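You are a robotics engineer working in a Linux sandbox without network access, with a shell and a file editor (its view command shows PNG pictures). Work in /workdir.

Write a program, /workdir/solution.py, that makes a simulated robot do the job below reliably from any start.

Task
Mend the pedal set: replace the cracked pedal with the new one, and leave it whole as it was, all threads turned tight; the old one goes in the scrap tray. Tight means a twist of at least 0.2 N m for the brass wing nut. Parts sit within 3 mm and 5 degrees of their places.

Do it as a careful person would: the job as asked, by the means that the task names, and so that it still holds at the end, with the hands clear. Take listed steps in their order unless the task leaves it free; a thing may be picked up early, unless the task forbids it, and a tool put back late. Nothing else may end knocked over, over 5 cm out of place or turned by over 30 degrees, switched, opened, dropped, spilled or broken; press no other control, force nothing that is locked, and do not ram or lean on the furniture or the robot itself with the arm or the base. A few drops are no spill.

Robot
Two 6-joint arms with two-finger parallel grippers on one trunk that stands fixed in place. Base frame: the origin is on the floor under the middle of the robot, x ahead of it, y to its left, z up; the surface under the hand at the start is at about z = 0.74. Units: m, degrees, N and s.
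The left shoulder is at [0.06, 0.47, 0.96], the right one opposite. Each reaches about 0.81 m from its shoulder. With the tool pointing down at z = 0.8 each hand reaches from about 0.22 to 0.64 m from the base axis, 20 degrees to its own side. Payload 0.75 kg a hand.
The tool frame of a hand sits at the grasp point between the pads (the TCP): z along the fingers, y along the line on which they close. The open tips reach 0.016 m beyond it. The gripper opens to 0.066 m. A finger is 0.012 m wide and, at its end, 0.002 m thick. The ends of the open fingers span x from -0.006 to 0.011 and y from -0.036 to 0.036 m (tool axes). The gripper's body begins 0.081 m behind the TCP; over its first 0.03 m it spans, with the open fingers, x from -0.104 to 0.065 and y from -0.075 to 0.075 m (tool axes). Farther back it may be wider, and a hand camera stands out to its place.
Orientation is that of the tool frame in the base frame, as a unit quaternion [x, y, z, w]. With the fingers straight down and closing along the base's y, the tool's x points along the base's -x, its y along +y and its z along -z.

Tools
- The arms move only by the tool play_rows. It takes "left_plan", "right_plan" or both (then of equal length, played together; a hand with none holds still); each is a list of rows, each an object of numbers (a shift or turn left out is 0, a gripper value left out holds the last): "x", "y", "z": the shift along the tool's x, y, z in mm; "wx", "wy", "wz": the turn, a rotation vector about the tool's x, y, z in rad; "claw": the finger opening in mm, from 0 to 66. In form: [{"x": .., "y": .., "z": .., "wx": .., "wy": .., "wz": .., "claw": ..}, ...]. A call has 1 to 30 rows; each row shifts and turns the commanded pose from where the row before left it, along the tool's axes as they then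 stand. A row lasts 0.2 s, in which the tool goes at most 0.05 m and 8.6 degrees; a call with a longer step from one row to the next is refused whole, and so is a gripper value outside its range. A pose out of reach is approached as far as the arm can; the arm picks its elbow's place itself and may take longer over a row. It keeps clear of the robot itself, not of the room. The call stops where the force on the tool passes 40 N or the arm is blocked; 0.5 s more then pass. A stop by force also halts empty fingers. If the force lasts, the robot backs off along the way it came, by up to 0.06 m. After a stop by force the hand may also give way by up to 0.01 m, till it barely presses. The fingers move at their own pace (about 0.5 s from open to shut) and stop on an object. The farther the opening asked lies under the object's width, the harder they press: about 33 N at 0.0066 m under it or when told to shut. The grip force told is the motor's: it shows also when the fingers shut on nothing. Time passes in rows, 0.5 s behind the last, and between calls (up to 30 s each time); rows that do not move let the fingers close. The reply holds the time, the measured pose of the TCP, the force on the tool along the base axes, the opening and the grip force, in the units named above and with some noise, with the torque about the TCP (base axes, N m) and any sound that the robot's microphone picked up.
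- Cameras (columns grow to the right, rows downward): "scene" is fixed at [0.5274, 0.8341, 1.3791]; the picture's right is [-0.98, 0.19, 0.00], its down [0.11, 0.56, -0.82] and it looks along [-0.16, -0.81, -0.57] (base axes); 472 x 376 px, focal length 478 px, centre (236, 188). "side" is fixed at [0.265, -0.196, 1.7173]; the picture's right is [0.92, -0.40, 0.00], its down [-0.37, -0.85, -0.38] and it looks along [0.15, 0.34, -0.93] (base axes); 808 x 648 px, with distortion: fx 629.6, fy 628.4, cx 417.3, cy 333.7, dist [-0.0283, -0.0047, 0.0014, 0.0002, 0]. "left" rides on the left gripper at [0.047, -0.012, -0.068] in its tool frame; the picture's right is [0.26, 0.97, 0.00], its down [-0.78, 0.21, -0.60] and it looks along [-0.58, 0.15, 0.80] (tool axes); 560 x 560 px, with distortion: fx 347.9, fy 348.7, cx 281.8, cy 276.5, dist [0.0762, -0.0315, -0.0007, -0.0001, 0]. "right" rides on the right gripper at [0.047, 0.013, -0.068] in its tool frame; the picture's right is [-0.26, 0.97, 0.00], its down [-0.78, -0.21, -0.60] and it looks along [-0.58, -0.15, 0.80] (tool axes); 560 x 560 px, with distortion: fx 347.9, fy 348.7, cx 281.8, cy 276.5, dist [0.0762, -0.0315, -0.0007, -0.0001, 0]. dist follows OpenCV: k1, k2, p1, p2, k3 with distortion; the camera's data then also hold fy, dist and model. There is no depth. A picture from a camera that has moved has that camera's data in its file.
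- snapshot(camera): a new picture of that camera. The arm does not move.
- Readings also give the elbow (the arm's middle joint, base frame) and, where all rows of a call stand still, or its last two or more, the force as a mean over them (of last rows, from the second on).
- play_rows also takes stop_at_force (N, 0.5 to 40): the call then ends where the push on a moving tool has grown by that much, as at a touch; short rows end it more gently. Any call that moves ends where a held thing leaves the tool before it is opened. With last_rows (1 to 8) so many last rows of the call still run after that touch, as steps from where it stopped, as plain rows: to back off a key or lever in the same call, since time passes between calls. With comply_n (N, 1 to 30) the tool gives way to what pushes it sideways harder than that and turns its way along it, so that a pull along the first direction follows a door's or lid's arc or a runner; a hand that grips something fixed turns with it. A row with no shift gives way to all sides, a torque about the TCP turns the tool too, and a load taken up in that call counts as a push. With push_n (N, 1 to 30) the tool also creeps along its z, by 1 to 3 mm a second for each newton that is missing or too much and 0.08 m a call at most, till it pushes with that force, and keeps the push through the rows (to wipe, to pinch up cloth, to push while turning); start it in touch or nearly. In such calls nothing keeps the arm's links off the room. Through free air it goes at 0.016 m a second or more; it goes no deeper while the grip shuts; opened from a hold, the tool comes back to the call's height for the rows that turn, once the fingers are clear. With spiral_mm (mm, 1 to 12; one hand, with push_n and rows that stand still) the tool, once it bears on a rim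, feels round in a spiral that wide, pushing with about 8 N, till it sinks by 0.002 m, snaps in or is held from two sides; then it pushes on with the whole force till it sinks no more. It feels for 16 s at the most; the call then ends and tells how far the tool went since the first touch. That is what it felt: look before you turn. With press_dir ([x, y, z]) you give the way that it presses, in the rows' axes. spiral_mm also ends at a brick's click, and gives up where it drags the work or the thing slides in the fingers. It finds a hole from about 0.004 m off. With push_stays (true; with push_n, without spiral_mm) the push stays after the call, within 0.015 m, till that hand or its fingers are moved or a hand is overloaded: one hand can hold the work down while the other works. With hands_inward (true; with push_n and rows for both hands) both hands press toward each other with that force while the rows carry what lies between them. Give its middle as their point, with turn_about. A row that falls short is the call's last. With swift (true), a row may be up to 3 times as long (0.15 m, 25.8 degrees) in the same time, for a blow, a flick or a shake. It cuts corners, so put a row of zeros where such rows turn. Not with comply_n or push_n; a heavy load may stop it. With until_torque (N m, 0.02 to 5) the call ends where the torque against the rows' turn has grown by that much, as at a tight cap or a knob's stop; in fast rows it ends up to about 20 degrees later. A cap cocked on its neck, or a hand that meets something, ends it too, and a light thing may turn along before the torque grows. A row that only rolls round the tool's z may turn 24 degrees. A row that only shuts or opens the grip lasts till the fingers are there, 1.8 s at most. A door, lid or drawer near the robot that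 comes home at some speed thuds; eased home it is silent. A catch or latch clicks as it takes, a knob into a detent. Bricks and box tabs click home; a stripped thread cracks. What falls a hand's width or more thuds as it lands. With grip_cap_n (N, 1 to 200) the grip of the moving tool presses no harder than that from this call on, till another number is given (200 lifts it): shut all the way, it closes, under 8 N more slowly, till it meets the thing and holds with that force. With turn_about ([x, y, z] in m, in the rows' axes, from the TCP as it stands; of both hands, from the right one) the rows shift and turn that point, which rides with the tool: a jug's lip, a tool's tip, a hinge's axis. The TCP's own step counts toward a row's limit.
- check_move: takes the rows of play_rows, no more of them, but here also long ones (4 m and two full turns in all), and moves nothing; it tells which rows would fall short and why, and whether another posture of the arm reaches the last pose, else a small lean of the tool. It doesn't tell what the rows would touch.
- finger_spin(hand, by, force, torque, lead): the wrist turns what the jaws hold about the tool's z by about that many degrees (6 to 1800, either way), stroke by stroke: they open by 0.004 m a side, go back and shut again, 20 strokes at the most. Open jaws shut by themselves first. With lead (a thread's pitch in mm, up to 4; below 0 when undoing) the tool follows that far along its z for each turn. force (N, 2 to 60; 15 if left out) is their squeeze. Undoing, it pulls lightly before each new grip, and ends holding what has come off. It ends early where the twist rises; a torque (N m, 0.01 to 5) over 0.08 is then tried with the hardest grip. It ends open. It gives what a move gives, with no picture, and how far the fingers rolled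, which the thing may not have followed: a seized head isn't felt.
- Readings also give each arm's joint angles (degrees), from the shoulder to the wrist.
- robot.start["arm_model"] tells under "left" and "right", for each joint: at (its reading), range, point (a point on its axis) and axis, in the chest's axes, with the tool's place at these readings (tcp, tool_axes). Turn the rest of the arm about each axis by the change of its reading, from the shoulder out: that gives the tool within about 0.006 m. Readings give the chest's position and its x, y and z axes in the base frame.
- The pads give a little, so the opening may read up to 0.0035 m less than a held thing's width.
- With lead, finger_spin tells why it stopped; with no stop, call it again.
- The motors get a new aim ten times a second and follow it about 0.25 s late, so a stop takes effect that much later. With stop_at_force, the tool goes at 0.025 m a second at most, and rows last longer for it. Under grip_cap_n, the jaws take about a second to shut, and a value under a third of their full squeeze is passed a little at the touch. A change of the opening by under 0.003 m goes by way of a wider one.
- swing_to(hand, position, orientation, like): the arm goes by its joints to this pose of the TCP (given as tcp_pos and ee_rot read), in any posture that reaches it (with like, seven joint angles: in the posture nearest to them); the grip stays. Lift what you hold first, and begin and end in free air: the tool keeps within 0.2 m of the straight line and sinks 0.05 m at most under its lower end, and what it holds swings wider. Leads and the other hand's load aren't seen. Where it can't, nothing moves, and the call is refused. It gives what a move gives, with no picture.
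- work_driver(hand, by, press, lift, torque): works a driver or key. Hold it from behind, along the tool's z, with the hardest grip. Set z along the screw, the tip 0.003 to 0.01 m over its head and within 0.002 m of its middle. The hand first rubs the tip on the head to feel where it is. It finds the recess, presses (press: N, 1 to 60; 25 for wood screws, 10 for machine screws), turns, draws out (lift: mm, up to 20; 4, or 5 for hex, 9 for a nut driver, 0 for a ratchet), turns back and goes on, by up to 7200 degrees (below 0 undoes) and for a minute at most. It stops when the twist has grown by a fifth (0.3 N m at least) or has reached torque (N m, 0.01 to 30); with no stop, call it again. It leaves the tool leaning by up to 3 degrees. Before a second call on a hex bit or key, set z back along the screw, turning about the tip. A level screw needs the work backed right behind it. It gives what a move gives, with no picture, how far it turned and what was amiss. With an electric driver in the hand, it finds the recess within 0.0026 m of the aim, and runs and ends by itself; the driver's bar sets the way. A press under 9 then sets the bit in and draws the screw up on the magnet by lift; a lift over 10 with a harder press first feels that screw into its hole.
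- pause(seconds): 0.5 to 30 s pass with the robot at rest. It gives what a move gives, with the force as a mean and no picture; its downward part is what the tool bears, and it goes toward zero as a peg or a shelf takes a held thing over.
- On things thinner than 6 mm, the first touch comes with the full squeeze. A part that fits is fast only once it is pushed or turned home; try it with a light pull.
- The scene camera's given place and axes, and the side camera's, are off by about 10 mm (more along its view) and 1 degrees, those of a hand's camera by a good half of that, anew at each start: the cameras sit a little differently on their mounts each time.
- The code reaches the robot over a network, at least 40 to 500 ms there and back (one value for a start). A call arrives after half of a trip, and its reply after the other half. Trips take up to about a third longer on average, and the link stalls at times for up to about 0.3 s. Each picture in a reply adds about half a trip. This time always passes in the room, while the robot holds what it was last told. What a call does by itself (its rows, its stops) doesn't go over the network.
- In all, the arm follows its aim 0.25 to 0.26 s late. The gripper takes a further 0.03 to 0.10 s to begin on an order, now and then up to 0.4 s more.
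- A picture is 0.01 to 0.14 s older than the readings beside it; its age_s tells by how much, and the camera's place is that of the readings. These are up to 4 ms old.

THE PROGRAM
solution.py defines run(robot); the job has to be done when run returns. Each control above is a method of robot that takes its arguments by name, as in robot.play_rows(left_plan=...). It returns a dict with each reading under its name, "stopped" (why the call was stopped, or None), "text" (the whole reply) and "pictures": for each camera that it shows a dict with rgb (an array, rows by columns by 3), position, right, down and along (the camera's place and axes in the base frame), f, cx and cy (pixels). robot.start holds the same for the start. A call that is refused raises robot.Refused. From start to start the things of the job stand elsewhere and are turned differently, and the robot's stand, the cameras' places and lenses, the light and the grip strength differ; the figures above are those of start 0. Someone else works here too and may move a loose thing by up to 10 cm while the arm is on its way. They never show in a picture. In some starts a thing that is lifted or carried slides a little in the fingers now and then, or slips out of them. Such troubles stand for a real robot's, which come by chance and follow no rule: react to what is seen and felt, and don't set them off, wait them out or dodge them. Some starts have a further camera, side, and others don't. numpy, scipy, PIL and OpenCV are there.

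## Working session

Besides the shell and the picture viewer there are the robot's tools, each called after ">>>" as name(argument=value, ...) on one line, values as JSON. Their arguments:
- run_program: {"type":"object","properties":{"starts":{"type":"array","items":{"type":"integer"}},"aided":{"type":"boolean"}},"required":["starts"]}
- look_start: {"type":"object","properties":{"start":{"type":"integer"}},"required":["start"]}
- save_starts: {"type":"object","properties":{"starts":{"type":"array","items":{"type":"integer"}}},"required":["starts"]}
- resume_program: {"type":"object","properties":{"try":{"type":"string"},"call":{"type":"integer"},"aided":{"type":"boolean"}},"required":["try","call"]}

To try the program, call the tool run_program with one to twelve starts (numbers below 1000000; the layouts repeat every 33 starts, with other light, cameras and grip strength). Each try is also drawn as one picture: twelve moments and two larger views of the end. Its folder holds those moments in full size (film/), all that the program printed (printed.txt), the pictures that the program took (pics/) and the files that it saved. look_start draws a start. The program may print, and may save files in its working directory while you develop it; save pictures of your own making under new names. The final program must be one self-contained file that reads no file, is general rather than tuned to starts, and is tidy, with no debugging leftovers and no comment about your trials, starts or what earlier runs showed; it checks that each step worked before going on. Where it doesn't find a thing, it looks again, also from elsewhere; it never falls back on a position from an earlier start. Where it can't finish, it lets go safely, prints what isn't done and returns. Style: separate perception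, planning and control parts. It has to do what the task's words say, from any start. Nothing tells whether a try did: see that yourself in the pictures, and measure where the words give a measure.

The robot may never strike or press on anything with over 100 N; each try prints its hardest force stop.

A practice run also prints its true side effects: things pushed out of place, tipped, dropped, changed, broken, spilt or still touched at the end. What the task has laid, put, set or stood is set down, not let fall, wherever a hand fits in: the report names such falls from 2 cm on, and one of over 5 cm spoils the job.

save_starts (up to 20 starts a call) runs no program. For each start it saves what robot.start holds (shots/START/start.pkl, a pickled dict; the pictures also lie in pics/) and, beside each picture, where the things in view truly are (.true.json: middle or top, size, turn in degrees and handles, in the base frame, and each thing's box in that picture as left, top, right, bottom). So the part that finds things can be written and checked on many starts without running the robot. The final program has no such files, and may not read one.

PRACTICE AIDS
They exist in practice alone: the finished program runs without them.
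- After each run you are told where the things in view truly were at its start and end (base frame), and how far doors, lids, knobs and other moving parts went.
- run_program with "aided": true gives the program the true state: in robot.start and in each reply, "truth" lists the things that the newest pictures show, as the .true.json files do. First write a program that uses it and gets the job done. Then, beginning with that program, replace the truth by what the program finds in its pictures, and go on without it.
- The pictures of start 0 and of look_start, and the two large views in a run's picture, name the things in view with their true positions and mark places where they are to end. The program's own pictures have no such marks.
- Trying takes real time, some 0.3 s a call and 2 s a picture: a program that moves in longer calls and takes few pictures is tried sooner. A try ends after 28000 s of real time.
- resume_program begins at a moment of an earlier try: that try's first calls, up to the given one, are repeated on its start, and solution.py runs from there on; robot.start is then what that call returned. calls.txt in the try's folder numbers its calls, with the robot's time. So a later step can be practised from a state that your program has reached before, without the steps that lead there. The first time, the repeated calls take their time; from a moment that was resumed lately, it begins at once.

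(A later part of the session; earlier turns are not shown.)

>>> run_program(starts=[45,46,47,48,49,50,51,52,53,54,55,56])

```text
start 45: the program ran to its end; ended at 1617 s after 982 calls; force stops 0; side effects: none; picture: runs/040_start45/film.png
truly, at the start (base frame, m): pedal housing middle [0.531, 0.121, 0.783], turned -66.0 degrees; left pedal middle [0.477, 0.17, 0.779], turned -66.0 degrees; middle pedal middle [0.504, 0.109, 0.779], turned -66.0 degrees; new pedal middle [0.41, -0.147, 0.75], turned -114.0 degrees; housing cover middle [0.531, 0.121, 0.815], turned -66.0 degrees; brass wing nut middle [0.51, 0.213, 0.822], turned -66.0 degrees; brass wing nut middle [0.585, 0.045, 0.822], turned -66.0 degrees; cracked pedal middle [0.531, 0.049, 0.779], turned -66.0 degrees; brass scrap top [0.477, -0.302, 0.744], turned -90.0 degrees; felt hammer head middle [0.388, 0.465, 0.779], turned -90.0 degrees; hammer rest rail middle [0.482, 0.392, 0.748], turned -1.0 degrees; felt hammer head middle [0.388, 0.497, 0.779], turned -90.0 degrees; felt hammer head middle [0.388, 0.529, 0.779], turned -90.0 degrees; scrap tray middle [0.477, -0.302, 0.754], turned -90.0 degrees; felt hammer head middle [0.388, 0.561, 0.779], turned -90.0 degrees; head rack middle [0.384, 0.545, 0.761], turned -90.0 degrees
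truly, at the end (base frame, m): pedal housing middle [0.532, 0.121, 0.783], turned -66.0 degrees; left pedal middle [0.479, 0.169, 0.779], turned -66.0 degrees; middle pedal middle [0.505, 0.108, 0.779], turned -66.0 degrees; new pedal middle [0.531, 0.048, 0.779], turned -67.0 degrees; housing cover middle [0.533, 0.12, 0.815], turned -66.0 degrees; brass wing nut middle [0.512, 0.212, 0.822], turned -25.0 degrees; brass wing nut middle [0.586, 0.044, 0.822], turned -40.0 degrees; cracked pedal middle [0.478, -0.301, 0.754], turned -90.0 degrees; brass scrap top [0.477, -0.302, 0.744], turned -90.0 degrees; felt hammer head middle [0.388, 0.465, 0.779], turned -90.0 degrees; felt hammer head middle [0.388, 0.497, 0.779], turned -90.0 degrees; felt hammer head middle [0.388, 0.593, 0.779], turned -90.0 degrees; head rack middle [0.384, 0.545, 0.761], turned -90.0 degrees; white mailer left front ear middle [0.319, -0.564, 0.741], turned to -0.0 degrees (shut 90.0, open 0.0); white mailer left inner wall middle [0.405, -0.493, 0.741], turned to 0.0 degrees (shut 90.0, open 0.0); felt hammer head middle [0.388, 0.625, 0.779], turned -90.0 degrees
truly, parts that move: white mailer left front ear turns from 90 (shut) to 0 (open) degrees: -0 at the start, -0 to -0 on the way, -0 at the end; white mailer left inner wall turns from 90 (shut) to 0 (open) degrees: 0 at the start, 0 to 0 on the way, 0 at the end; white mailer left wall top turns from 90 (shut) to 0 (open) degrees: 0 at the start, 0 to 0 on the way, 0 at the end; white mailer left outer wall turns from 90 (shut) to 0 (open) degrees: -0 at the start, -0 to -0 on the way, -0 at the end; white mailer left back ear turns from 90 (shut) to 0 (open) degrees: 0 at the start, 0 to 0 on the way, 0 at the end; white mailer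 front wall turns from 90 (shut) to 0 (open) degrees: 0 at the start, 0 to 0 on the way, 0 at the end
again: the fingers did not get the right nut
again: the right nut was not where it had been
The pedal set is mended, and the cracked pedal is in the scrap tray.

start 46: the program ran to its end; ended at 1472 s after 875 calls; force stops 0; side effects: none; picture: runs/040_start46/film.png
truly, at the start (base frame, m): pedal housing middle [0.475, 0.104, 0.783], turned -105.0 degrees; left pedal middle [0.463, 0.176, 0.779], turned -105.0 degrees; middle pedal middle [0.446, 0.112, 0.779], turned -105.0 degrees; new pedal middle [0.42, -0.197, 0.75], turned -122.0 degrees; housing cover middle [0.475, 0.104, 0.815], turned -105.0 degrees; brass wing nut middle [0.516, 0.189, 0.822], turned -105.0 degrees; brass wing nut middle [0.469, 0.011, 0.822], turned -105.0 degrees; cracked pedal middle [0.429, 0.048, 0.779], turned -105.0 degrees; brass scrap top [0.477, -0.352, 0.744], turned -90.0 degrees; felt hammer head middle [0.389, 0.415, 0.779], turned -90.0 degrees; felt hammer head middle [0.389, 0.447, 0.779], turned -90.0 degrees; hammer rest rail middle [0.482, 0.342, 0.748], turned -1.0 degrees; scrap tray middle [0.477, -0.352, 0.754], turned -90.0 degrees; felt hammer head middle [0.389, 0.479, 0.779], turned -90.0 degrees; felt hammer head middle [0.389, 0.511, 0.779], turned -90.0 degrees
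truly, at the end (base frame, m): pedal housing middle [0.476, 0.104, 0.783], turned -105.0 degrees; left pedal middle [0.464, 0.176, 0.779], turned -105.0 degrees; middle pedal middle [0.448, 0.112, 0.779], turned -105.0 degrees; new pedal middle [0.43, 0.047, 0.779], turned -105.0 degrees; housing cover middle [0.476, 0.105, 0.815], turned -105.0 degrees; brass wing nut middle [0.517, 0.189, 0.822], turned 3.0 degrees; brass wing nut middle [0.471, 0.011, 0.822], turned -77.0 degrees; cracked pedal middle [0.48, -0.35, 0.754], turned -90.0 degrees; brass scrap top [0.477, -0.352, 0.744], turned -90.0 degrees; felt hammer head middle [0.389, 0.479, 0.779], turned -90.0 degrees; felt hammer head middle [0.389, 0.447, 0.779], turned -90.0 degrees; felt hammer head middle [0.389, 0.511, 0.779], turned -90.0 degrees; felt hammer head middle [0.389, 0.415, 0.779], turned -90.0 degrees; felt hammer head middle [0.389, 0.543, 0.779], turned -90.0 degrees; head rack middle [0.385, 0.495, 0.761], turned -90.0 degrees; white mailer left inner wall middle [0.405, -0.543, 0.741], turned to 0.0 degrees (shut 90.0, open 0.0)
truly, parts that move: white mailer left inner wall turns from 90 (shut) to 0 (open) degrees: 0 at the start, 0 to 0 on the way, 0 at the end; white mailer left front ear turns from 90 (shut) to 0 (open) degrees: -0 at the start, -0 to -0 on the way, -0 at the end; white mailer left wall top turns from 90 (shut) to 0 (open) degrees: 0 at the start, 0 to 0 on the way, 0 at the end; white mailer left outer wall turns from 90 (shut) to 0 (open) degrees: -0 at the start, -0 to -0 on the way, -0 at the end; white mailer left back ear turns from 90 (shut) to 0 (open) degrees: 0 at the start, 0 to 0 on the way, 0 at the end; white mailer front wall turns from 90 (shut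) to 0 (open) degrees: 0 at the start, 0 to 0 on the way, 0 at the end
The pedal set is mended, and the cracked pedal is in the scrap tray.

start 47: the program ran to its end; ended at 1789 s after 944 calls; force stops 0; side effects: none; picture: runs/040_start47/film.png
truly, at the start (base frame, m): pedal housing middle [0.482, 0.19, 0.783], turned -57.0 degrees; left pedal middle [0.42, 0.23, 0.779], turned -57.0 degrees; middle pedal middle [0.457, 0.174, 0.779], turned -57.0 degrees; new pedal middle [0.511, -0.068, 0.75], turned -83.0 degrees; housing cover middle [0.482, 0.19, 0.815], turned -57.0 degrees; brass wing nut middle [0.447, 0.277, 0.822], turned -57.0 degrees; brass wing nut middle [0.547, 0.123, 0.822], turned -57.0 degrees; cracked pedal middle [0.493, 0.119, 0.779], turned -57.0 degrees; brass scrap top [0.427, -0.252, 0.744], turned -90.0 degrees; scrap tray middle [0.427, -0.252, 0.754], turned -90.0 degrees; hammer rest rail middle [0.432, 0.442, 0.748], turned -1.0 degrees; felt hammer head middle [0.339, 0.515, 0.779], turned -90.0 degrees; felt hammer head middle [0.339, 0.547, 0.779], turned -90.0 degrees; felt hammer head middle [0.339, 0.579, 0.779], turned -90.0 degrees
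truly, at the end (base frame, m): pedal housing middle [0.482, 0.192, 0.783], turned -57.0 degrees; left pedal middle [0.421, 0.232, 0.779], turned -57.0 degrees; middle pedal middle [0.457, 0.176, 0.779], turned -57.0 degrees; new pedal middle [0.494, 0.119, 0.779], turned -57.0 degrees; housing cover middle [0.482, 0.193, 0.815], turned -57.0 degrees; brass wing nut middle [0.447, 0.279, 0.822], turned -138.0 degrees; brass wing nut middle [0.548, 0.125, 0.822], turned 149.0 degrees; cracked pedal middle [0.428, -0.253, 0.754], turned -90.0 degrees; brass scrap top [0.427, -0.252, 0.744], turned -90.0 degrees; felt hammer head middle [0.339, 0.515, 0.779], turned -90.0 degrees; felt hammer head middle [0.339, 0.547, 0.779], turned -90.0 degrees; felt hammer head middle [0.339, 0.579, 0.779], turned -90.0 degrees; felt hammer head middle [0.339, 0.611, 0.779], turned -90.0 degrees; white mailer left front ear middle [0.268, -0.514, 0.741], turned to -0.0 degrees (shut 90.0, open 0.0); white mailer left wall top middle [0.355, -0.475, 0.741], turned to 0.0 degrees (shut 90.0, open 0.0); white mailer left inner wall middle [0.355, -0.443, 0.741], turned to 0.0 degrees (shut 90.0, open 0.0)
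truly, parts that move: white mailer left front ear turns from 90 (shut) to 0 (open) degrees: -0 at the start, -0 to -0 on the way, -0 at the end; white mailer left wall top turns from 90 (shut) to 0 (open) degrees: 0 at the start, 0 to 0 on the way, 0 at the end; white mailer left inner wall turns from 90 (shut) to 0 (open) degrees: 0 at the start, 0 to 0 on the way, 0 at the end; white mailer left outer wall turns from 90 (shut) to 0 (open) degrees: -0 at the start, -0 to -0 on the way, -0 at the end; white mailer left back ear turns from 90 (shut) to 0 (open) degrees: 0 at the start, 0 to 0 on the way, 0 at the end; white mailer front wall turns from 90 (shut) to 0 (open) degrees: 0 at the start, 0 to 0 on the way, 0 at the end
The pedal set is mended, and the cracked pedal is in the scrap tray.

start 48: the program ran to its end; ended at 1584 s after 959 calls; force stops 0; side effects: none; picture: runs/040_start48/film.png
truly, at the start (base frame, m): pedal housing middle [0.481, 0.089, 0.783], turned -111.0 degrees; left pedal middle [0.477, 0.162, 0.779], turned -111.0 degrees; middle pedal middle [0.453, 0.1, 0.779], turned -111.0 degrees; new pedal middle [0.354, -0.153, 0.75], turned -100.0 degrees; housing cover middle [0.481, 0.089, 0.815], turned -111.0 degrees; brass wing nut middle [0.531, 0.168, 0.822], turned -111.0 degrees; brass wing nut middle [0.465, -0.003, 0.822], turned -111.0 degrees; cracked pedal middle [0.429, 0.038, 0.779], turned -111.0 degrees; brass scrap top [0.427, -0.302, 0.744], turned -90.0 degrees; scrap tray middle [0.427, -0.302, 0.754], turned -90.0 degrees; hammer rest rail middle [0.432, 0.392, 0.748], turned -1.0 degrees; felt hammer head middle [0.339, 0.465, 0.779], turned -90.0 degrees; leaflet middle [0.773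, -0.011, 0.873], turned -90.0 degrees; felt hammer head middle [0.339, 0.497, 0.779], turned -90.0 degrees; white mailer left inner wall middle [0.355, -0.493, 0.741], turned to 0.0 degrees (shut 90.0, open 0.0)
truly, at the end (base frame, m): pedal housing middle [0.48, 0.089, 0.783], turned -112.0 degrees; left pedal middle [0.477, 0.162, 0.779], turned -111.0 degrees; middle pedal middle [0.452, 0.1, 0.779], turned -111.0 degrees; new pedal middle [0.428, 0.037, 0.779], turned -111.0 degrees; housing cover middle [0.48, 0.088, 0.815], turned -111.0 degrees; brass wing nut middle [0.531, 0.168, 0.822], turned 113.0 degrees; brass wing nut middle [0.463, -0.003, 0.822], turned 100.0 degrees; cracked pedal middle [0.429, -0.303, 0.754], turned -90.0 degrees; brass scrap top [0.427, -0.302, 0.744], turned -90.0 degrees; felt hammer head middle [0.339, 0.465, 0.779], turned -90.0 degrees; felt hammer head middle [0.339, 0.497, 0.779], turned -90.0 degrees; felt hammer head middle [0.339, 0.529, 0.779], turned -90.0 degrees; felt hammer head middle [0.339, 0.561, 0.779], turned -90.0 degrees; felt hammer head middle [0.339, 0.593, 0.779], turned -90.0 degrees; head rack middle [0.335, 0.545, 0.761], turned -90.0 degrees; white mailer left inner wall middle [0.355, -0.493, 0.741], turned to 0.0 degrees (shut 90.0, open 0.0)
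truly, parts that move: white mailer left inner wall turns from 90 (shut) to 0 (open) degrees: 0 at the start, 0 to 0 on the way, 0 at the end; white mailer left wall top turns from 90 (shut) to 0 (open) degrees: 0 at the start, 0 to 0 on the way, 0 at the end; white mailer left front ear turns from 90 (shut) to 0 (open) degrees: -0 at the start, -0 to -0 on the way, -0 at the end; white mailer left outer wall turns from 90 (shut) to 0 (open) degrees: -0 at the start, -0 to -0 on the way, -0 at the end; white mailer left back ear turns from 90 (shut) to 0 (open) degrees: 0 at the start, 0 to 0 on the way, 0 at the end; white mailer front wall turns from 90 (shut) to 0 (open) degrees: 0 at the start, 0 to 0 on the way, 0 at the end
again: the new pedal was not where it had been
The pedal set is mended, and the cracked pedal is in the scrap tray.

start 49: the program ran to its end; ended at 1607 s after 939 calls; force stops 0; side effects: none; picture: runs/040_start49/film.png
truly, at the start (base frame, m): pedal housing middle [0.516, 0.205, 0.783], turned -64.0 degrees; left pedal middle [0.46, 0.252, 0.779], turned -64.0 degrees; middle pedal middle [0.489, 0.192, 0.779], turned -64.0 degrees; new pedal middle [0.486, -0.066, 0.75], turned -78.0 degrees; housing cover middle [0.516, 0.206, 0.815], turned -64.0 degrees; brass wing nut middle [0.492, 0.296, 0.822], turned -64.0 degrees; brass wing nut middle [0.573, 0.131, 0.822], turned -64.0 degrees; cracked pedal middle [0.518, 0.133, 0.779], turned -64.0 degrees; brass scrap top [0.427, -0.302, 0.744], turned -90.0 degrees; hammer rest rail middle [0.432, 0.392, 0.748], turned -1.0 degrees; felt hammer head middle [0.339, 0.465, 0.779], turned -90.0 degrees; felt hammer head middle [0.339, 0.497, 0.779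], turned -90.0 degrees; felt hammer head middle [0.339, 0.529, 0.779], turned -90.0 degrees; felt hammer head middle [0.339, 0.561, 0.779], turned -90.0 degrees; head rack middle [0.335, 0.545, 0.761], turned -90.0 degrees; felt hammer head middle [0.339, 0.593, 0.779], turned -90.0 degrees
truly, at the end (base frame, m): pedal housing middle [0.516, 0.203, 0.783], turned -64.0 degrees; left pedal middle [0.46, 0.25, 0.779], turned -64.0 degrees; middle pedal middle [0.489, 0.19, 0.779], turned -64.0 degrees; new pedal middle [0.518, 0.13, 0.779], turned -64.0 degrees; housing cover middle [0.516, 0.204, 0.815], turned -64.0 degrees; brass wing nut middle [0.492, 0.294, 0.822], turned -140.0 degrees; brass wing nut middle [0.573, 0.129, 0.822], turned -48.0 degrees; cracked pedal middle [0.427, -0.303, 0.754], turned -90.0 degrees; brass scrap top [0.427, -0.302, 0.744], turned -90.0 degrees; felt hammer head middle [0.339, 0.497, 0.779], turned -90.0 degrees; felt hammer head middle [0.339, 0.465, 0.779], turned -90.0 degrees; felt hammer head middle [0.339, 0.529, 0.779], turned -90.0 degrees; felt hammer head middle [0.339, 0.561, 0.779], turned -90.0 degrees; felt hammer head middle [0.339, 0.593, 0.779], turned -90.0 degrees; head rack middle [0.335, 0.545, 0.761], turned -90.0 degrees; white mailer left inner wall middle [0.355, -0.493, 0.741], turned to 0.0 degrees (shut 90.0, open 0.0)
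truly, parts that move: white mailer left inner wall turns from 90 (shut) to 0 (open) degrees: 0 at the start, 0 to 0 on the way, 0 at the end; white mailer left wall top turns from 90 (shut) to 0 (open) degrees: 0 at the start, 0 to 0 on the way, 0 at the end; white mailer left front ear turns from 90 (shut) to 0 (open) degrees: -0 at the start, -0 to -0 on the way, -0 at the end; white mailer left outer wall turns from 90 (shut) to 0 (open) degrees: -0 at the start, -0 to -0 on the way, -0 at the end; white mailer left back ear turns from 90 (shut) to 0 (open) degrees: 0 at the start, 0 to 0 on the way, 0 at the end; white mailer front wall turns from 90 (shut) to 0 (open) degrees: 0 at the start, 0 to 0 on the way, 0 at the end
The pedal set is mended, and the cracked pedal is in the scrap tray.

start 50: the program ran to its end; ended at 1774 s after 1023 calls; force stops 0; side effects: none; picture: runs/040_start50/film.png
truly, at the start (base frame, m): pedal housing middle [0.518, 0.22, 0.783], turned -143.0 degrees; left pedal middle [0.553, 0.284, 0.779], turned -143.0 degrees; middle pedal middle [0.5, 0.244, 0.779], turned -143.0 degrees; new pedal middle [0.482, -0.044, 0.75], turned 101.0 degrees; housing cover middle [0.518, 0.22, 0.815], turned -143.0 degrees; brass wing nut middle [0.603, 0.261, 0.822], turned -143.0 degrees; brass wing nut middle [0.456, 0.15, 0.822], turned -143.0 degrees; cracked pedal middle [0.448, 0.204, 0.779], turned -143.0 degrees; brass scrap top [0.427, -0.202, 0.744], turned -90.0 degrees; scrap tray middle [0.427, -0.202, 0.754], turned -90.0 degrees; hammer rest rail middle [0.432, 0.492, 0.748], turned -1.0 degrees; felt hammer head middle [0.339, 0.565, 0.779], turned -90.0 degrees; felt hammer head middle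 [0.339, 0.597, 0.779], turned -90.0 degrees
truly, at the end (base frame, m): pedal housing middle [0.517, 0.221, 0.783], turned -142.0 degrees; left pedal middle [0.552, 0.285, 0.779], turned -142.0 degrees; middle pedal middle [0.5, 0.244, 0.779], turned -142.0 degrees; new pedal middle [0.447, 0.203, 0.779], turned -142.0 degrees; housing cover middle [0.518, 0.221, 0.815], turned -142.0 degrees; brass wing nut middle [0.601, 0.263, 0.822], turned 133.0 degrees; brass wing nut middle [0.456, 0.15, 0.822], turned 65.0 degrees; cracked pedal middle [0.427, -0.201, 0.754], turned -90.0 degrees; brass scrap top [0.427, -0.202, 0.744], turned -90.0 degrees; felt hammer head middle [0.339, 0.565, 0.779], turned -90.0 degrees; felt hammer head middle [0.339, 0.597, 0.779], turned -90.0 degrees; white mailer left front ear middle [0.268, -0.464, 0.741], turned to -0.0 degrees (shut 90.0, open 0.0); white mailer left outer wall middle [0.355, -0.457, 0.741], turned to -0.0 degrees (shut 90.0, open 0.0); white mailer left wall top middle [0.355, -0.425, 0.741], turned to 0.0 degrees (shut 90.0, open 0.0); white mailer left inner wall middle [0.355, -0.393, 0.741], turned to 0.0 degrees (shut 90.0, open 0.0); felt hammer head middle [0.339, 0.629, 0.779], turned -90.0 degrees
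truly, parts that move: white mailer left front ear turns from 90 (shut) to 0 (open) degrees: -0 at the start, -0 to -0 on the way, -0 at the end; white mailer left outer wall turns from 90 (shut) to 0 (open) degrees: -0 at the start, -0 to -0 on the way, -0 at the end; white mailer left wall top turns from 90 (shut) to 0 (open) degrees: 0 at the start, 0 to 0 on the way, 0 at the end; white mailer left inner wall turns from 90 (shut) to 0 (open) degrees: 0 at the start, 0 to 0 on the way, 0 at the end; white mailer front wall turns from 90 (shut) to 0 (open) degrees: 0 at the start, 0 to 0 on the way, 0 at the end; white mailer left back ear turns from 90 (shut) to 0 (open) degrees: 0 at the start, 0 to 0 on the way, 0 at the end
The pedal set is mended, and the cracked pedal is in the scrap tray.

start 51: the program ran to its end; ended at 135 s after 76 calls; force stops 0; side effects: none; picture: runs/040_start51/film.png
truly, at the start (base frame, m): pedal housing middle [0.556, 0.223, 0.783], turned -37.0 degrees; left pedal middle [0.485, 0.239, 0.779], turned -37.0 degrees; middle pedal middle [0.539, 0.199, 0.779], turned -37.0 degrees; new pedal middle [0.559, -0.013, 0.75], turned -80.0 degrees; housing cover middle [0.556, 0.223, 0.815], turned -37.0 degrees; brass wing nut middle [0.493, 0.293, 0.822], turned -37.0 degrees; brass wing nut middle [0.641, 0.183, 0.822], turned -37.0 degrees; cracked pedal middle [0.592, 0.16, 0.779], turned -37.0 degrees; brass scrap top [0.477, -0.252, 0.744], turned -90.0 degrees; felt hammer head middle [0.389, 0.515, 0.779], turned -90.0 degrees; hammer rest rail middle [0.482, 0.442, 0.748], turned -1.0 degrees; felt hammer head middle [0.389, 0.547, 0.779], turned -90.0 degrees; felt hammer head middle [0.389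, 0.579, 0.779], turned -90.0 degrees; felt hammer head middle [0.389, 0.611, 0.779], turned -90.0 degrees; scrap tray middle [0.477, -0.252, 0.754], turned -90.0 degrees; head rack middle [0.385, 0.595, 0.761], turned -90.0 degrees
truly, at the end (base frame, m): pedal housing middle [0.556, 0.223, 0.783], turned -37.0 degrees; left pedal middle [0.485, 0.239, 0.779], turned -37.0 degrees; middle pedal middle [0.539, 0.199, 0.779], turned -37.0 degrees; new pedal middle [0.589, 0.055, 0.75], turned -78.0 degrees; housing cover middle [0.556, 0.223, 0.815], turned -37.0 degrees; brass wing nut middle [0.493, 0.293, 0.822], turned -37.0 degrees; brass wing nut middle [0.641, 0.183, 0.822], turned -37.0 degrees; cracked pedal middle [0.592, 0.16, 0.779], turned -37.0 degrees; brass scrap top [0.477, -0.252, 0.744], turned -90.0 degrees; felt hammer head middle [0.389, 0.515, 0.779], turned -90.0 degrees; felt hammer head middle [0.389, 0.547, 0.779], turned -90.0 degrees; white mailer left front ear middle [0.318, -0.514, 0.741], turned to -0.0 degrees (shut 90.0, open 0.0); felt hammer head middle [0.389, 0.579, 0.779], turned -90.0 degrees; felt hammer head middle [0.389, 0.611, 0.779], turned -90.0 degrees; white mailer left wall top middle [0.405, -0.475, 0.741], turned to 0.0 degrees (shut 90.0, open 0.0); white mailer left inner wall middle [0.405, -0.443, 0.741], turned to 0.0 degrees (shut 90.0, open 0.0)
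truly, parts that move: white mailer left front ear turns from 90 (shut) to 0 (open) degrees: -0 at the start, -0 to -0 on the way, -0 at the end; white mailer left wall top turns from 90 (shut) to 0 (open) degrees: 0 at the start, 0 to 0 on the way, 0 at the end; white mailer left inner wall turns from 90 (shut) to 0 (open) degrees: 0 at the start, 0 to 0 on the way, 0 at the end; white mailer left outer wall turns from 90 (shut) to 0 (open) degrees: -0 at the start, -0 to -0 on the way, -0 at the end; white mailer front wall turns from 90 (shut) to 0 (open) degrees: 0 at the start, 0 to 0 on the way, 0 at the end; white mailer left back ear turns from 90 (shut) to 0 (open) degrees: 0 at the start, 0 to 0 on the way, 0 at the end
again: the hands do not agree where the new pedal is
again: the fingers did not get the new pedal
Stopped: the new pedal is in the way and out of reach. Not done: draw the pedal set and the new pedal within reach; find room for the parts; take off the left nut; take off the right nut; take off the cover; take off the bar; put the cracked pedal in the scrap tray; put in the new pedal; put in the bar; put in the cover; screw on the left nut; screw on the right nut; slide the pedal set back to where it stood.

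start 52: the program ran to its end; ended at 1600 s after 908 calls; force stops 0; side effects: none; picture: runs/040_start52/film.png
truly, at the start (base frame, m): pedal housing middle [0.482, 0.076, 0.783], turned -107.0 degrees; left pedal middle [0.473, 0.148, 0.779], turned -107.0 degrees; middle pedal middle [0.454, 0.085, 0.779], turned -107.0 degrees; new pedal middle [0.452, -0.149, 0.75], turned -82.0 degrees; housing cover middle [0.482, 0.076, 0.815], turned -107.0 degrees; brass wing nut middle [0.526, 0.159, 0.822], turned -107.0 degrees; brass wing nut middle [0.473, -0.017, 0.822], turned -107.0 degrees; cracked pedal middle [0.435, 0.021, 0.779], turned -107.0 degrees; brass scrap top [0.427, -0.302, 0.744], turned -90.0 degrees; scrap tray middle [0.427, -0.302, 0.754], turned -90.0 degrees; hammer rest rail middle [0.432, 0.392, 0.748], turned -1.0 degrees; felt hammer head middle [0.339, 0.465, 0.779], turned -90.0 degrees
truly, at the end (base frame, m): pedal housing middle [0.483, 0.077, 0.783], turned -107.0 degrees; left pedal middle [0.474, 0.149, 0.779], turned -106.0 degrees; middle pedal middle [0.455, 0.085, 0.779], turned -106.0 degrees; new pedal middle [0.435, 0.021, 0.779], turned -106.0 degrees; housing cover middle [0.484, 0.076, 0.815], turned -107.0 degrees; brass wing nut middle [0.527, 0.16, 0.822], turned 174.0 degrees; brass wing nut middle [0.474, -0.017, 0.822], turned -81.0 degrees; cracked pedal middle [0.428, -0.301, 0.754], turned -90.0 degrees; brass scrap top [0.427, -0.302, 0.744], turned -90.0 degrees; felt hammer head middle [0.339, 0.465, 0.779], turned -90.0 degrees; felt hammer head middle [0.339, 0.497, 0.779], turned -90.0 degrees; felt hammer head middle [0.339, 0.529, 0.779], turned -90.0 degrees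; felt hammer head middle [0.339, 0.561, 0.779], turned -90.0 degrees; felt hammer head middle [0.339, 0.593, 0.779], turned -90.0 degrees; head rack middle [0.335, 0.545, 0.761], turned -90.0 degrees; white mailer left inner wall middle [0.355, -0.493, 0.741], turned to 0.0 degrees (shut 90.0, open 0.0)
truly, parts that move: white mailer left inner wall turns from 90 (shut) to 0 (open) degrees: 0 at the start, 0 to 0 on the way, 0 at the end; white mailer left wall top turns from 90 (shut) to 0 (open) degrees: 0 at the start, 0 to 0 on the way, 0 at the end; white mailer left outer wall turns from 90 (shut) to 0 (open) degrees: -0 at the start, -0 to -0 on the way, -0 at the end; white mailer left back ear turns from 90 (shut) to 0 (open) degrees: 0 at the start, 0 to 0 on the way, 0 at the end; white mailer left lid wing turns from 90 (shut) to 0 (open) degrees: 0 at the start, 0 to 0 on the way, 0 at the end; white mailer left front ear turns from 90 (shut) to 0 (open) degrees: -0 at the start, -0 to -0 on the way, -0 at the end; white mailer front wall turns from 90 (shut) to 0 (open) degrees: 0 at the start, 0 to 0 on the way, 0 at the end
The pedal set is mended, and the cracked pedal is in the scrap tray.

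start 53: the program ran to its end; ended at 1732 s after 891 calls; force stops 0; side effects: none; picture: runs/040_start53/film.png
truly, at the start (base frame, m): pedal housing middle [0.57, 0.217, 0.783], turned -123.0 degrees; left pedal middle [0.582, 0.289, 0.779], turned -123.0 degrees; middle pedal middle [0.545, 0.233, 0.779], turned -123.0 degrees; new pedal middle [0.453, -0.011, 0.75], turned 84.0 degrees; housing cover middle [0.57, 0.217, 0.815], turned -123.0 degrees; brass wing nut middle [0.636, 0.284, 0.822], turned -123.0 degrees; brass wing nut middle [0.535, 0.13, 0.822], turned -123.0 degrees; cracked pedal middle [0.509, 0.178, 0.779], turned -123.0 degrees; brass scrap top [0.477, -0.202, 0.744], turned -90.0 degrees; scrap tray middle [0.477, -0.202, 0.754], turned -90.0 degrees; hammer rest rail middle [0.482, 0.492, 0.748], turned -1.0 degrees; felt hammer head middle [0.389, 0.565, 0.779], turned -90.0 degrees; felt hammer head middle [0.389, 0.597, 0.779], turned -90.0 degrees; white mailer left inner wall middle [0.405, -0.393, 0.741], turned to 0.0 degrees (shut 90.0, open 0.0)
truly, at the end (base frame, m): pedal housing middle [0.57, 0.216, 0.783], turned -123.0 degrees; left pedal middle [0.582, 0.289, 0.779], turned -124.0 degrees; middle pedal middle [0.545, 0.233, 0.779], turned -124.0 degrees; new pedal middle [0.508, 0.177, 0.779], turned -123.0 degrees; housing cover middle [0.57, 0.215, 0.815], turned -123.0 degrees; brass wing nut middle [0.636, 0.283, 0.822], turned 156.0 degrees; brass wing nut middle [0.534, 0.13, 0.822], turned -101.0 degrees; cracked pedal middle [0.48, -0.199, 0.754], turned -89.0 degrees; brass scrap top [0.477, -0.202, 0.744], turned -90.0 degrees; felt hammer head middle [0.389, 0.565, 0.779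], turned -90.0 degrees; white mailer left front ear middle [0.318, -0.464, 0.741], turned to -0.0 degrees (shut 90.0, open 0.0); felt hammer head middle [0.389, 0.597, 0.779], turned -90.0 degrees; white mailer left outer wall middle [0.405, -0.457, 0.741], turned to -0.0 degrees (shut 90.0, open 0.0); white mailer left wall top middle [0.405, -0.425, 0.741], turned to 0.0 degrees (shut 90.0, open 0.0); white mailer front wall middle [0.317, -0.58, 0.741], turned to 0.0 degrees (shut 90.0, open 0.0); felt hammer head middle [0.389, 0.629, 0.779], turned -90.0 degrees
truly, parts that move: white mailer left inner wall turns from 90 (shut) to 0 (open) degrees: 0 at the start, 0 to 0 on the way, 0 at the end; white mailer left front ear turns from 90 (shut) to 0 (open) degrees: -0 at the start, -0 to -0 on the way, -0 at the end; white mailer left outer wall turns from 90 (shut) to 0 (open) degrees: -0 at the start, -0 to -0 on the way, -0 at the end; white mailer front wall turns from 90 (shut) to 0 (open) degrees: 0 at the start, 0 to 0 on the way, 0 at the end; white mailer left wall top turns from 90 (shut) to 0 (open) degrees: 0 at the start, 0 to 0 on the way, 0 at the end; white mailer left back ear turns from 90 (shut) to 0 (open) degrees: 0 at the start, 0 to 0 on the way, 0 at the end
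The pedal set is mended, and the cracked pedal is in the scrap tray.

start 54: the program ran to its end; ended at 1598 s after 885 calls; force stops 0; side effects: none; picture: runs/040_start54/film.png
truly, at the start (base frame, m): pedal housing middle [0.467, 0.107, 0.783], turned -51.0 degrees; left pedal middle [0.402, 0.14, 0.779], turned -51.0 degrees; middle pedal middle [0.444, 0.089, 0.779], turned -51.0 degrees; new pedal middle [0.529, -0.135, 0.75], turned -97.0 degrees; housing cover middle [0.467, 0.108, 0.815], turned -51.0 degrees; brass wing nut middle [0.423, 0.19, 0.822], turned -51.0 degrees; brass wing nut middle [0.539, 0.047, 0.822], turned -51.0 degrees; cracked pedal middle [0.486, 0.037, 0.779], turned -51.0 degrees; brass scrap top [0.477, -0.252, 0.744], turned -90.0 degrees; scrap tray middle [0.477, -0.252, 0.754], turned -90.0 degrees; hammer rest rail middle [0.482, 0.442, 0.748], turned -1.0 degrees
truly, at the end (base frame, m): pedal housing middle [0.467, 0.108, 0.783], turned -51.0 degrees; left pedal middle [0.402, 0.142, 0.779], turned -51.0 degrees; middle pedal middle [0.444, 0.09, 0.779], turned -51.0 degrees; new pedal middle [0.485, 0.038, 0.779], turned -52.0 degrees; housing cover middle [0.467, 0.108, 0.815], turned -51.0 degrees; brass wing nut middle [0.423, 0.191, 0.822], turned 49.0 degrees; brass wing nut middle [0.539, 0.048, 0.822], turned -23.0 degrees; cracked pedal middle [0.479, -0.251, 0.754], turned -90.0 degrees; brass scrap top [0.477, -0.252, 0.744], turned -90.0 degrees; felt hammer head middle [0.389, 0.515, 0.779], turned -90.0 degrees; felt hammer head middle [0.389, 0.547, 0.779], turned -90.0 degrees; felt hammer head middle [0.389, 0.579, 0.779], turned -90.0 degrees; white mailer left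 front ear middle [0.318, -0.514, 0.741], turned to -0.0 degrees (shut 90.0, open 0.0); felt hammer head middle [0.389, 0.611, 0.779], turned -90.0 degrees; white mailer left wall top middle [0.405, -0.475, 0.741], turned to 0.0 degrees (shut 90.0, open 0.0); white mailer left inner wall middle [0.405, -0.443, 0.741], turned to 0.0 degrees (shut 90.0, open 0.0)
truly, parts that move: white mailer left front ear turns from 90 (shut) to 0 (open) degrees: -0 at the start, -0 to -0 on the way, -0 at the end; white mailer left wall top turns from 90 (shut) to 0 (open) degrees: 0 at the start, 0 to 0 on the way, 0 at the end; white mailer left inner wall turns from 90 (shut) to 0 (open) degrees: 0 at the start, 0 to 0 on the way, 0 at the end; white mailer left outer wall turns from 90 (shut) to 0 (open) degrees: -0 at the start, -0 to -0 on the way, -0 at the end; white mailer front wall turns from 90 (shut) to 0 (open) degrees: 0 at the start, 0 to 0 on the way, 0 at the end; white mailer left back ear turns from 90 (shut) to 0 (open) degrees: 0 at the start, 0 to 0 on the way, 0 at the end
The pedal set is mended, and the cracked pedal is in the scrap tray.

start 55: the program ran to its end; ended at 1684 s after 953 calls; force stops 0; side effects: none; picture: runs/040_start55/film.png
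truly, at the start (base frame, m): pedal housing middle [0.56, 0.174, 0.783], turned -146.0 degrees; left pedal middle [0.598, 0.236, 0.779], turned -146.0 degrees; middle pedal middle [0.543, 0.199, 0.779], turned -146.0 degrees; new pedal middle [0.601, -0.036, 0.75], turned 90.0 degrees; housing cover middle [0.56, 0.174, 0.815], turned -146.0 degrees; brass wing nut middle [0.646, 0.211, 0.822], turned -146.0 degrees; brass wing nut middle [0.494, 0.108, 0.822], turned -146.0 degrees; cracked pedal middle [0.488, 0.162, 0.779], turned -146.0 degrees; brass scrap top [0.527, -0.252, 0.744], turned -90.0 degrees; scrap tray middle [0.527, -0.252, 0.754], turned -90.0 degrees; felt hammer head middle [0.438, 0.515, 0.779], turned -90.0 degrees; hammer rest rail middle [0.532, 0.442, 0.748], turned -1.0 degrees; felt hammer head middle [0.438, 0.547, 0.779], turned -90.0 degrees
truly, at the end (base frame, m): pedal housing middle [0.56, 0.175, 0.783], turned -146.0 degrees; left pedal middle [0.6, 0.237, 0.779], turned -146.0 degrees; middle pedal middle [0.544, 0.2, 0.779], turned -146.0 degrees; new pedal middle [0.489, 0.163, 0.779], turned -146.0 degrees; housing cover middle [0.561, 0.176, 0.815], turned -146.0 degrees; brass wing nut middle [0.647, 0.211, 0.822], turned 103.0 degrees; brass wing nut middle [0.494, 0.109, 0.822], turned -143.0 degrees; cracked pedal middle [0.528, -0.252, 0.754], turned -90.0 degrees; brass scrap top [0.527, -0.252, 0.744], turned -90.0 degrees; felt hammer head middle [0.438, 0.515, 0.779], turned -90.0 degrees; white mailer left front ear middle [0.368, -0.514, 0.741], turned to -0.0 degrees (shut 90.0, open 0.0); felt hammer head middle [0.438, 0.547, 0.779], turned -90.0 degrees; felt hammer head middle [0.438, 0.579, 0.779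], turned -90.0 degrees; felt hammer head middle [0.438, 0.611, 0.779], turned -90.0 degrees; white mailer left wall top middle [0.455, -0.475, 0.741], turned to 0.0 degrees (shut 90.0, open 0.0); white mailer left inner wall middle [0.455, -0.443, 0.741], turned to 0.0 degrees (shut 90.0, open 0.0)
truly, parts that move: white mailer left front ear turns from 90 (shut) to 0 (open) degrees: -0 at the start, -0 to -0 on the way, -0 at the end; white mailer left wall top turns from 90 (shut) to 0 (open) degrees: 0 at the start, 0 to 0 on the way, 0 at the end; white mailer left inner wall turns from 90 (shut) to 0 (open) degrees: 0 at the start, 0 to 0 on the way, 0 at the end; white mailer left outer wall turns from 90 (shut) to 0 (open) degrees: -0 at the start, -0 to -0 on the way, -0 at the end; white mailer front wall turns from 90 (shut) to 0 (open) degrees: 0 at the start, 0 to 0 on the way, 0 at the end; white mailer left back ear turns from 90 (shut) to 0 (open) degrees: 0 at the start, 0 to 0 on the way, 0 at the end
The pedal set is mended, and the cracked pedal is in the scrap tray.

start 56: the program ran to its end; ended at 1589 s after 967 calls; force stops 0; side effects: none; picture: runs/040_start56/film.png
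truly, at the start (base frame, m): pedal housing middle [0.504, 0.226, 0.783], turned -51.0 degrees; left pedal middle [0.439, 0.259, 0.779], turned -51.0 degrees; middle pedal middle [0.481, 0.207, 0.779], turned -51.0 degrees; new pedal middle [0.387, -0.034, 0.75], turned -89.0 degrees; housing cover middle [0.504, 0.226, 0.815], turned -51.0 degrees; brass wing nut middle [0.461, 0.309, 0.822], turned -51.0 degrees; brass wing nut middle [0.576, 0.165, 0.822], turned -51.0 degrees; cracked pedal middle [0.522, 0.156, 0.779], turned -51.0 degrees; brass scrap top [0.427, -0.252, 0.744], turned -90.0 degrees; scrap tray middle [0.427, -0.252, 0.754], turned -90.0 degrees; hammer rest rail middle [0.432, 0.442, 0.748], turned -1.0 degrees; felt hammer head middle [0.339, 0.515, 0.779], turned -90.0 degrees; felt hammer head middle [0.339, 0.547, 0.779], turned -90.0 degrees
truly, at the end (base frame, m): pedal housing middle [0.504, 0.227, 0.783], turned -51.0 degrees; left pedal middle [0.44, 0.26, 0.779], turned -51.0 degrees; middle pedal middle [0.481, 0.209, 0.779], turned -51.0 degrees; new pedal middle [0.522, 0.157, 0.779], turned -52.0 degrees; housing cover middle [0.505, 0.227, 0.815], turned -51.0 degrees; brass wing nut middle [0.461, 0.31, 0.822], turned 50.0 degrees; brass wing nut middle [0.576, 0.167, 0.822], turned -27.0 degrees; cracked pedal middle [0.429, -0.249, 0.754], turned -90.0 degrees; brass scrap top [0.427, -0.252, 0.744], turned -90.0 degrees; felt hammer head middle [0.339, 0.515, 0.779], turned -90.0 degrees; felt hammer head middle [0.339, 0.547, 0.779], turned -90.0 degrees; felt hammer head middle [0.339, 0.579, 0.779], turned -90.0 degrees; felt hammer head middle [0.339, 0.611, 0.779], turned -90.0 degrees; white mailer left front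 ear middle [0.268, -0.514, 0.741], turned to -0.0 degrees (shut 90.0, open 0.0); white mailer left wall top middle [0.355, -0.475, 0.741], turned to 0.0 degrees (shut 90.0, open 0.0); white mailer left inner wall middle [0.355, -0.443, 0.741], turned to 0.0 degrees (shut 90.0, open 0.0)
truly, parts that move: white mailer left front ear turns from 90 (shut) to 0 (open) degrees: -0 at the start, -0 to -0 on the way, -0 at the end; white mailer left wall top turns from 90 (shut) to 0 (open) degrees: 0 at the start, 0 to 0 on the way, 0 at the end; white mailer left inner wall turns from 90 (shut) to 0 (open) degrees: 0 at the start, 0 to 0 on the way, 0 at the end; white mailer left outer wall turns from 90 (shut) to 0 (open) degrees: -0 at the start, -0 to -0 on the way, -0 at the end; white mailer left back ear turns from 90 (shut) to 0 (open) degrees: 0 at the start, 0 to 0 on the way, 0 at the end; white mailer front wall turns from 90 (shut) to 0 (open) degrees: 0 at the start, 0 to 0 on the way, 0 at the end
The pedal set is mended, and the cracked pedal is in the scrap tray.
```

```bash
cd /workdir
wc -l dry2.out; grep -v '\[\] h' dry2.out | cut -c1-200; ls runs/040_start51 runs/040_start51/pics | head -50 | tr '\n' ' '
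```

```text
98 dry2.out
5 21 13s ['FEW VIEWS new pedal 1', 'slide right new pedal'] h 0.446 0.151 -50 n 0.620 -0.026 9 t 0.477 -0.252 0
9 9 43s ['slide left new pedal'] h 0.449 0.284 -90 n 0.555 0.041 32 t 0.427 -0.202 0
10 6 31s ['FEW VIEWS new pedal 0'] h 0.520 0.148 -84 n 0.593 -0.148 -75 t 0.477 -0.352 0
15 29 23s ['slide left new pedal'] h 0.504 0.206 -144 n 0.507 0.016 86 t 0.477 -0.202 0
24 13 15s ['slide right new pedal'] h 0.523 0.082 -148 n 0.618 -0.121 18 t 0.477 -0.352 0
30 3 14s ['FEW VIEWS new pedal 0', 'slide right new pedal'] h 0.449 0.132 -139 n 0.615 -0.109 2 t 0.477 -0.352 0
32 28 17s ['slide left new pedal'] h 0.429 0.195 -64 n 0.508 0.003 -98 t 0.427 -0.202 0
34 1 53s ['slide left new pedal'] h 0.442 0.291 -80 n 0.478 0.008 49 t 0.427 -0.202 0
38 7 18s ['slide right new pedal'] h 0.449 0.261 -85 n 0.599 -0.001 -85 t 0.477 -0.202 0
47 24 19s ['slide right new pedal'] h 0.471 0.162 -61 n 0.566 0.009 -75 t 0.477 -0.252 0
54 26 21s ['FEW VIEWS new pedal 0', 'slide right new pedal'] h 0.496 0.181 -40 n 0.593 -0.081 9 t 0.427 -0.302 0
87 20 19s ['slide left new pedal', 'slide right new pedal', 'LIMIT [ 47.  30.  89.   3.  31. 175.]'] h 0.543 0.273 -39 n 0.612 0.030 20 t 0.477 -0.202 0
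runs/040_start51: calls.txt film film.png pics printed.txt solution.py  runs/040_start51/pics: 000_left.json 000_left.png 000_right.json 000_right.png 000_scene.json 000_scene.png 000_side.json 000_side.png 004_left.json 004_left.png 007_left.json 007_left.png 009_left.json 009_left.png 011_left.json 011_left.png 015_left.json 015_left.png 017_left.json 017_left.png 019_left.json 019_left.png 025_right.json 025_right.png 028_right.json 028_right.png 030_right.json 030_right.png 032_right.json 032_right.png 035_right.json 035_right.png 037_right.json 037_right.png 040_right.json 040_right.png 042_right.json 042_right.png 045_right.json 045_right.png 051_left.json 
```

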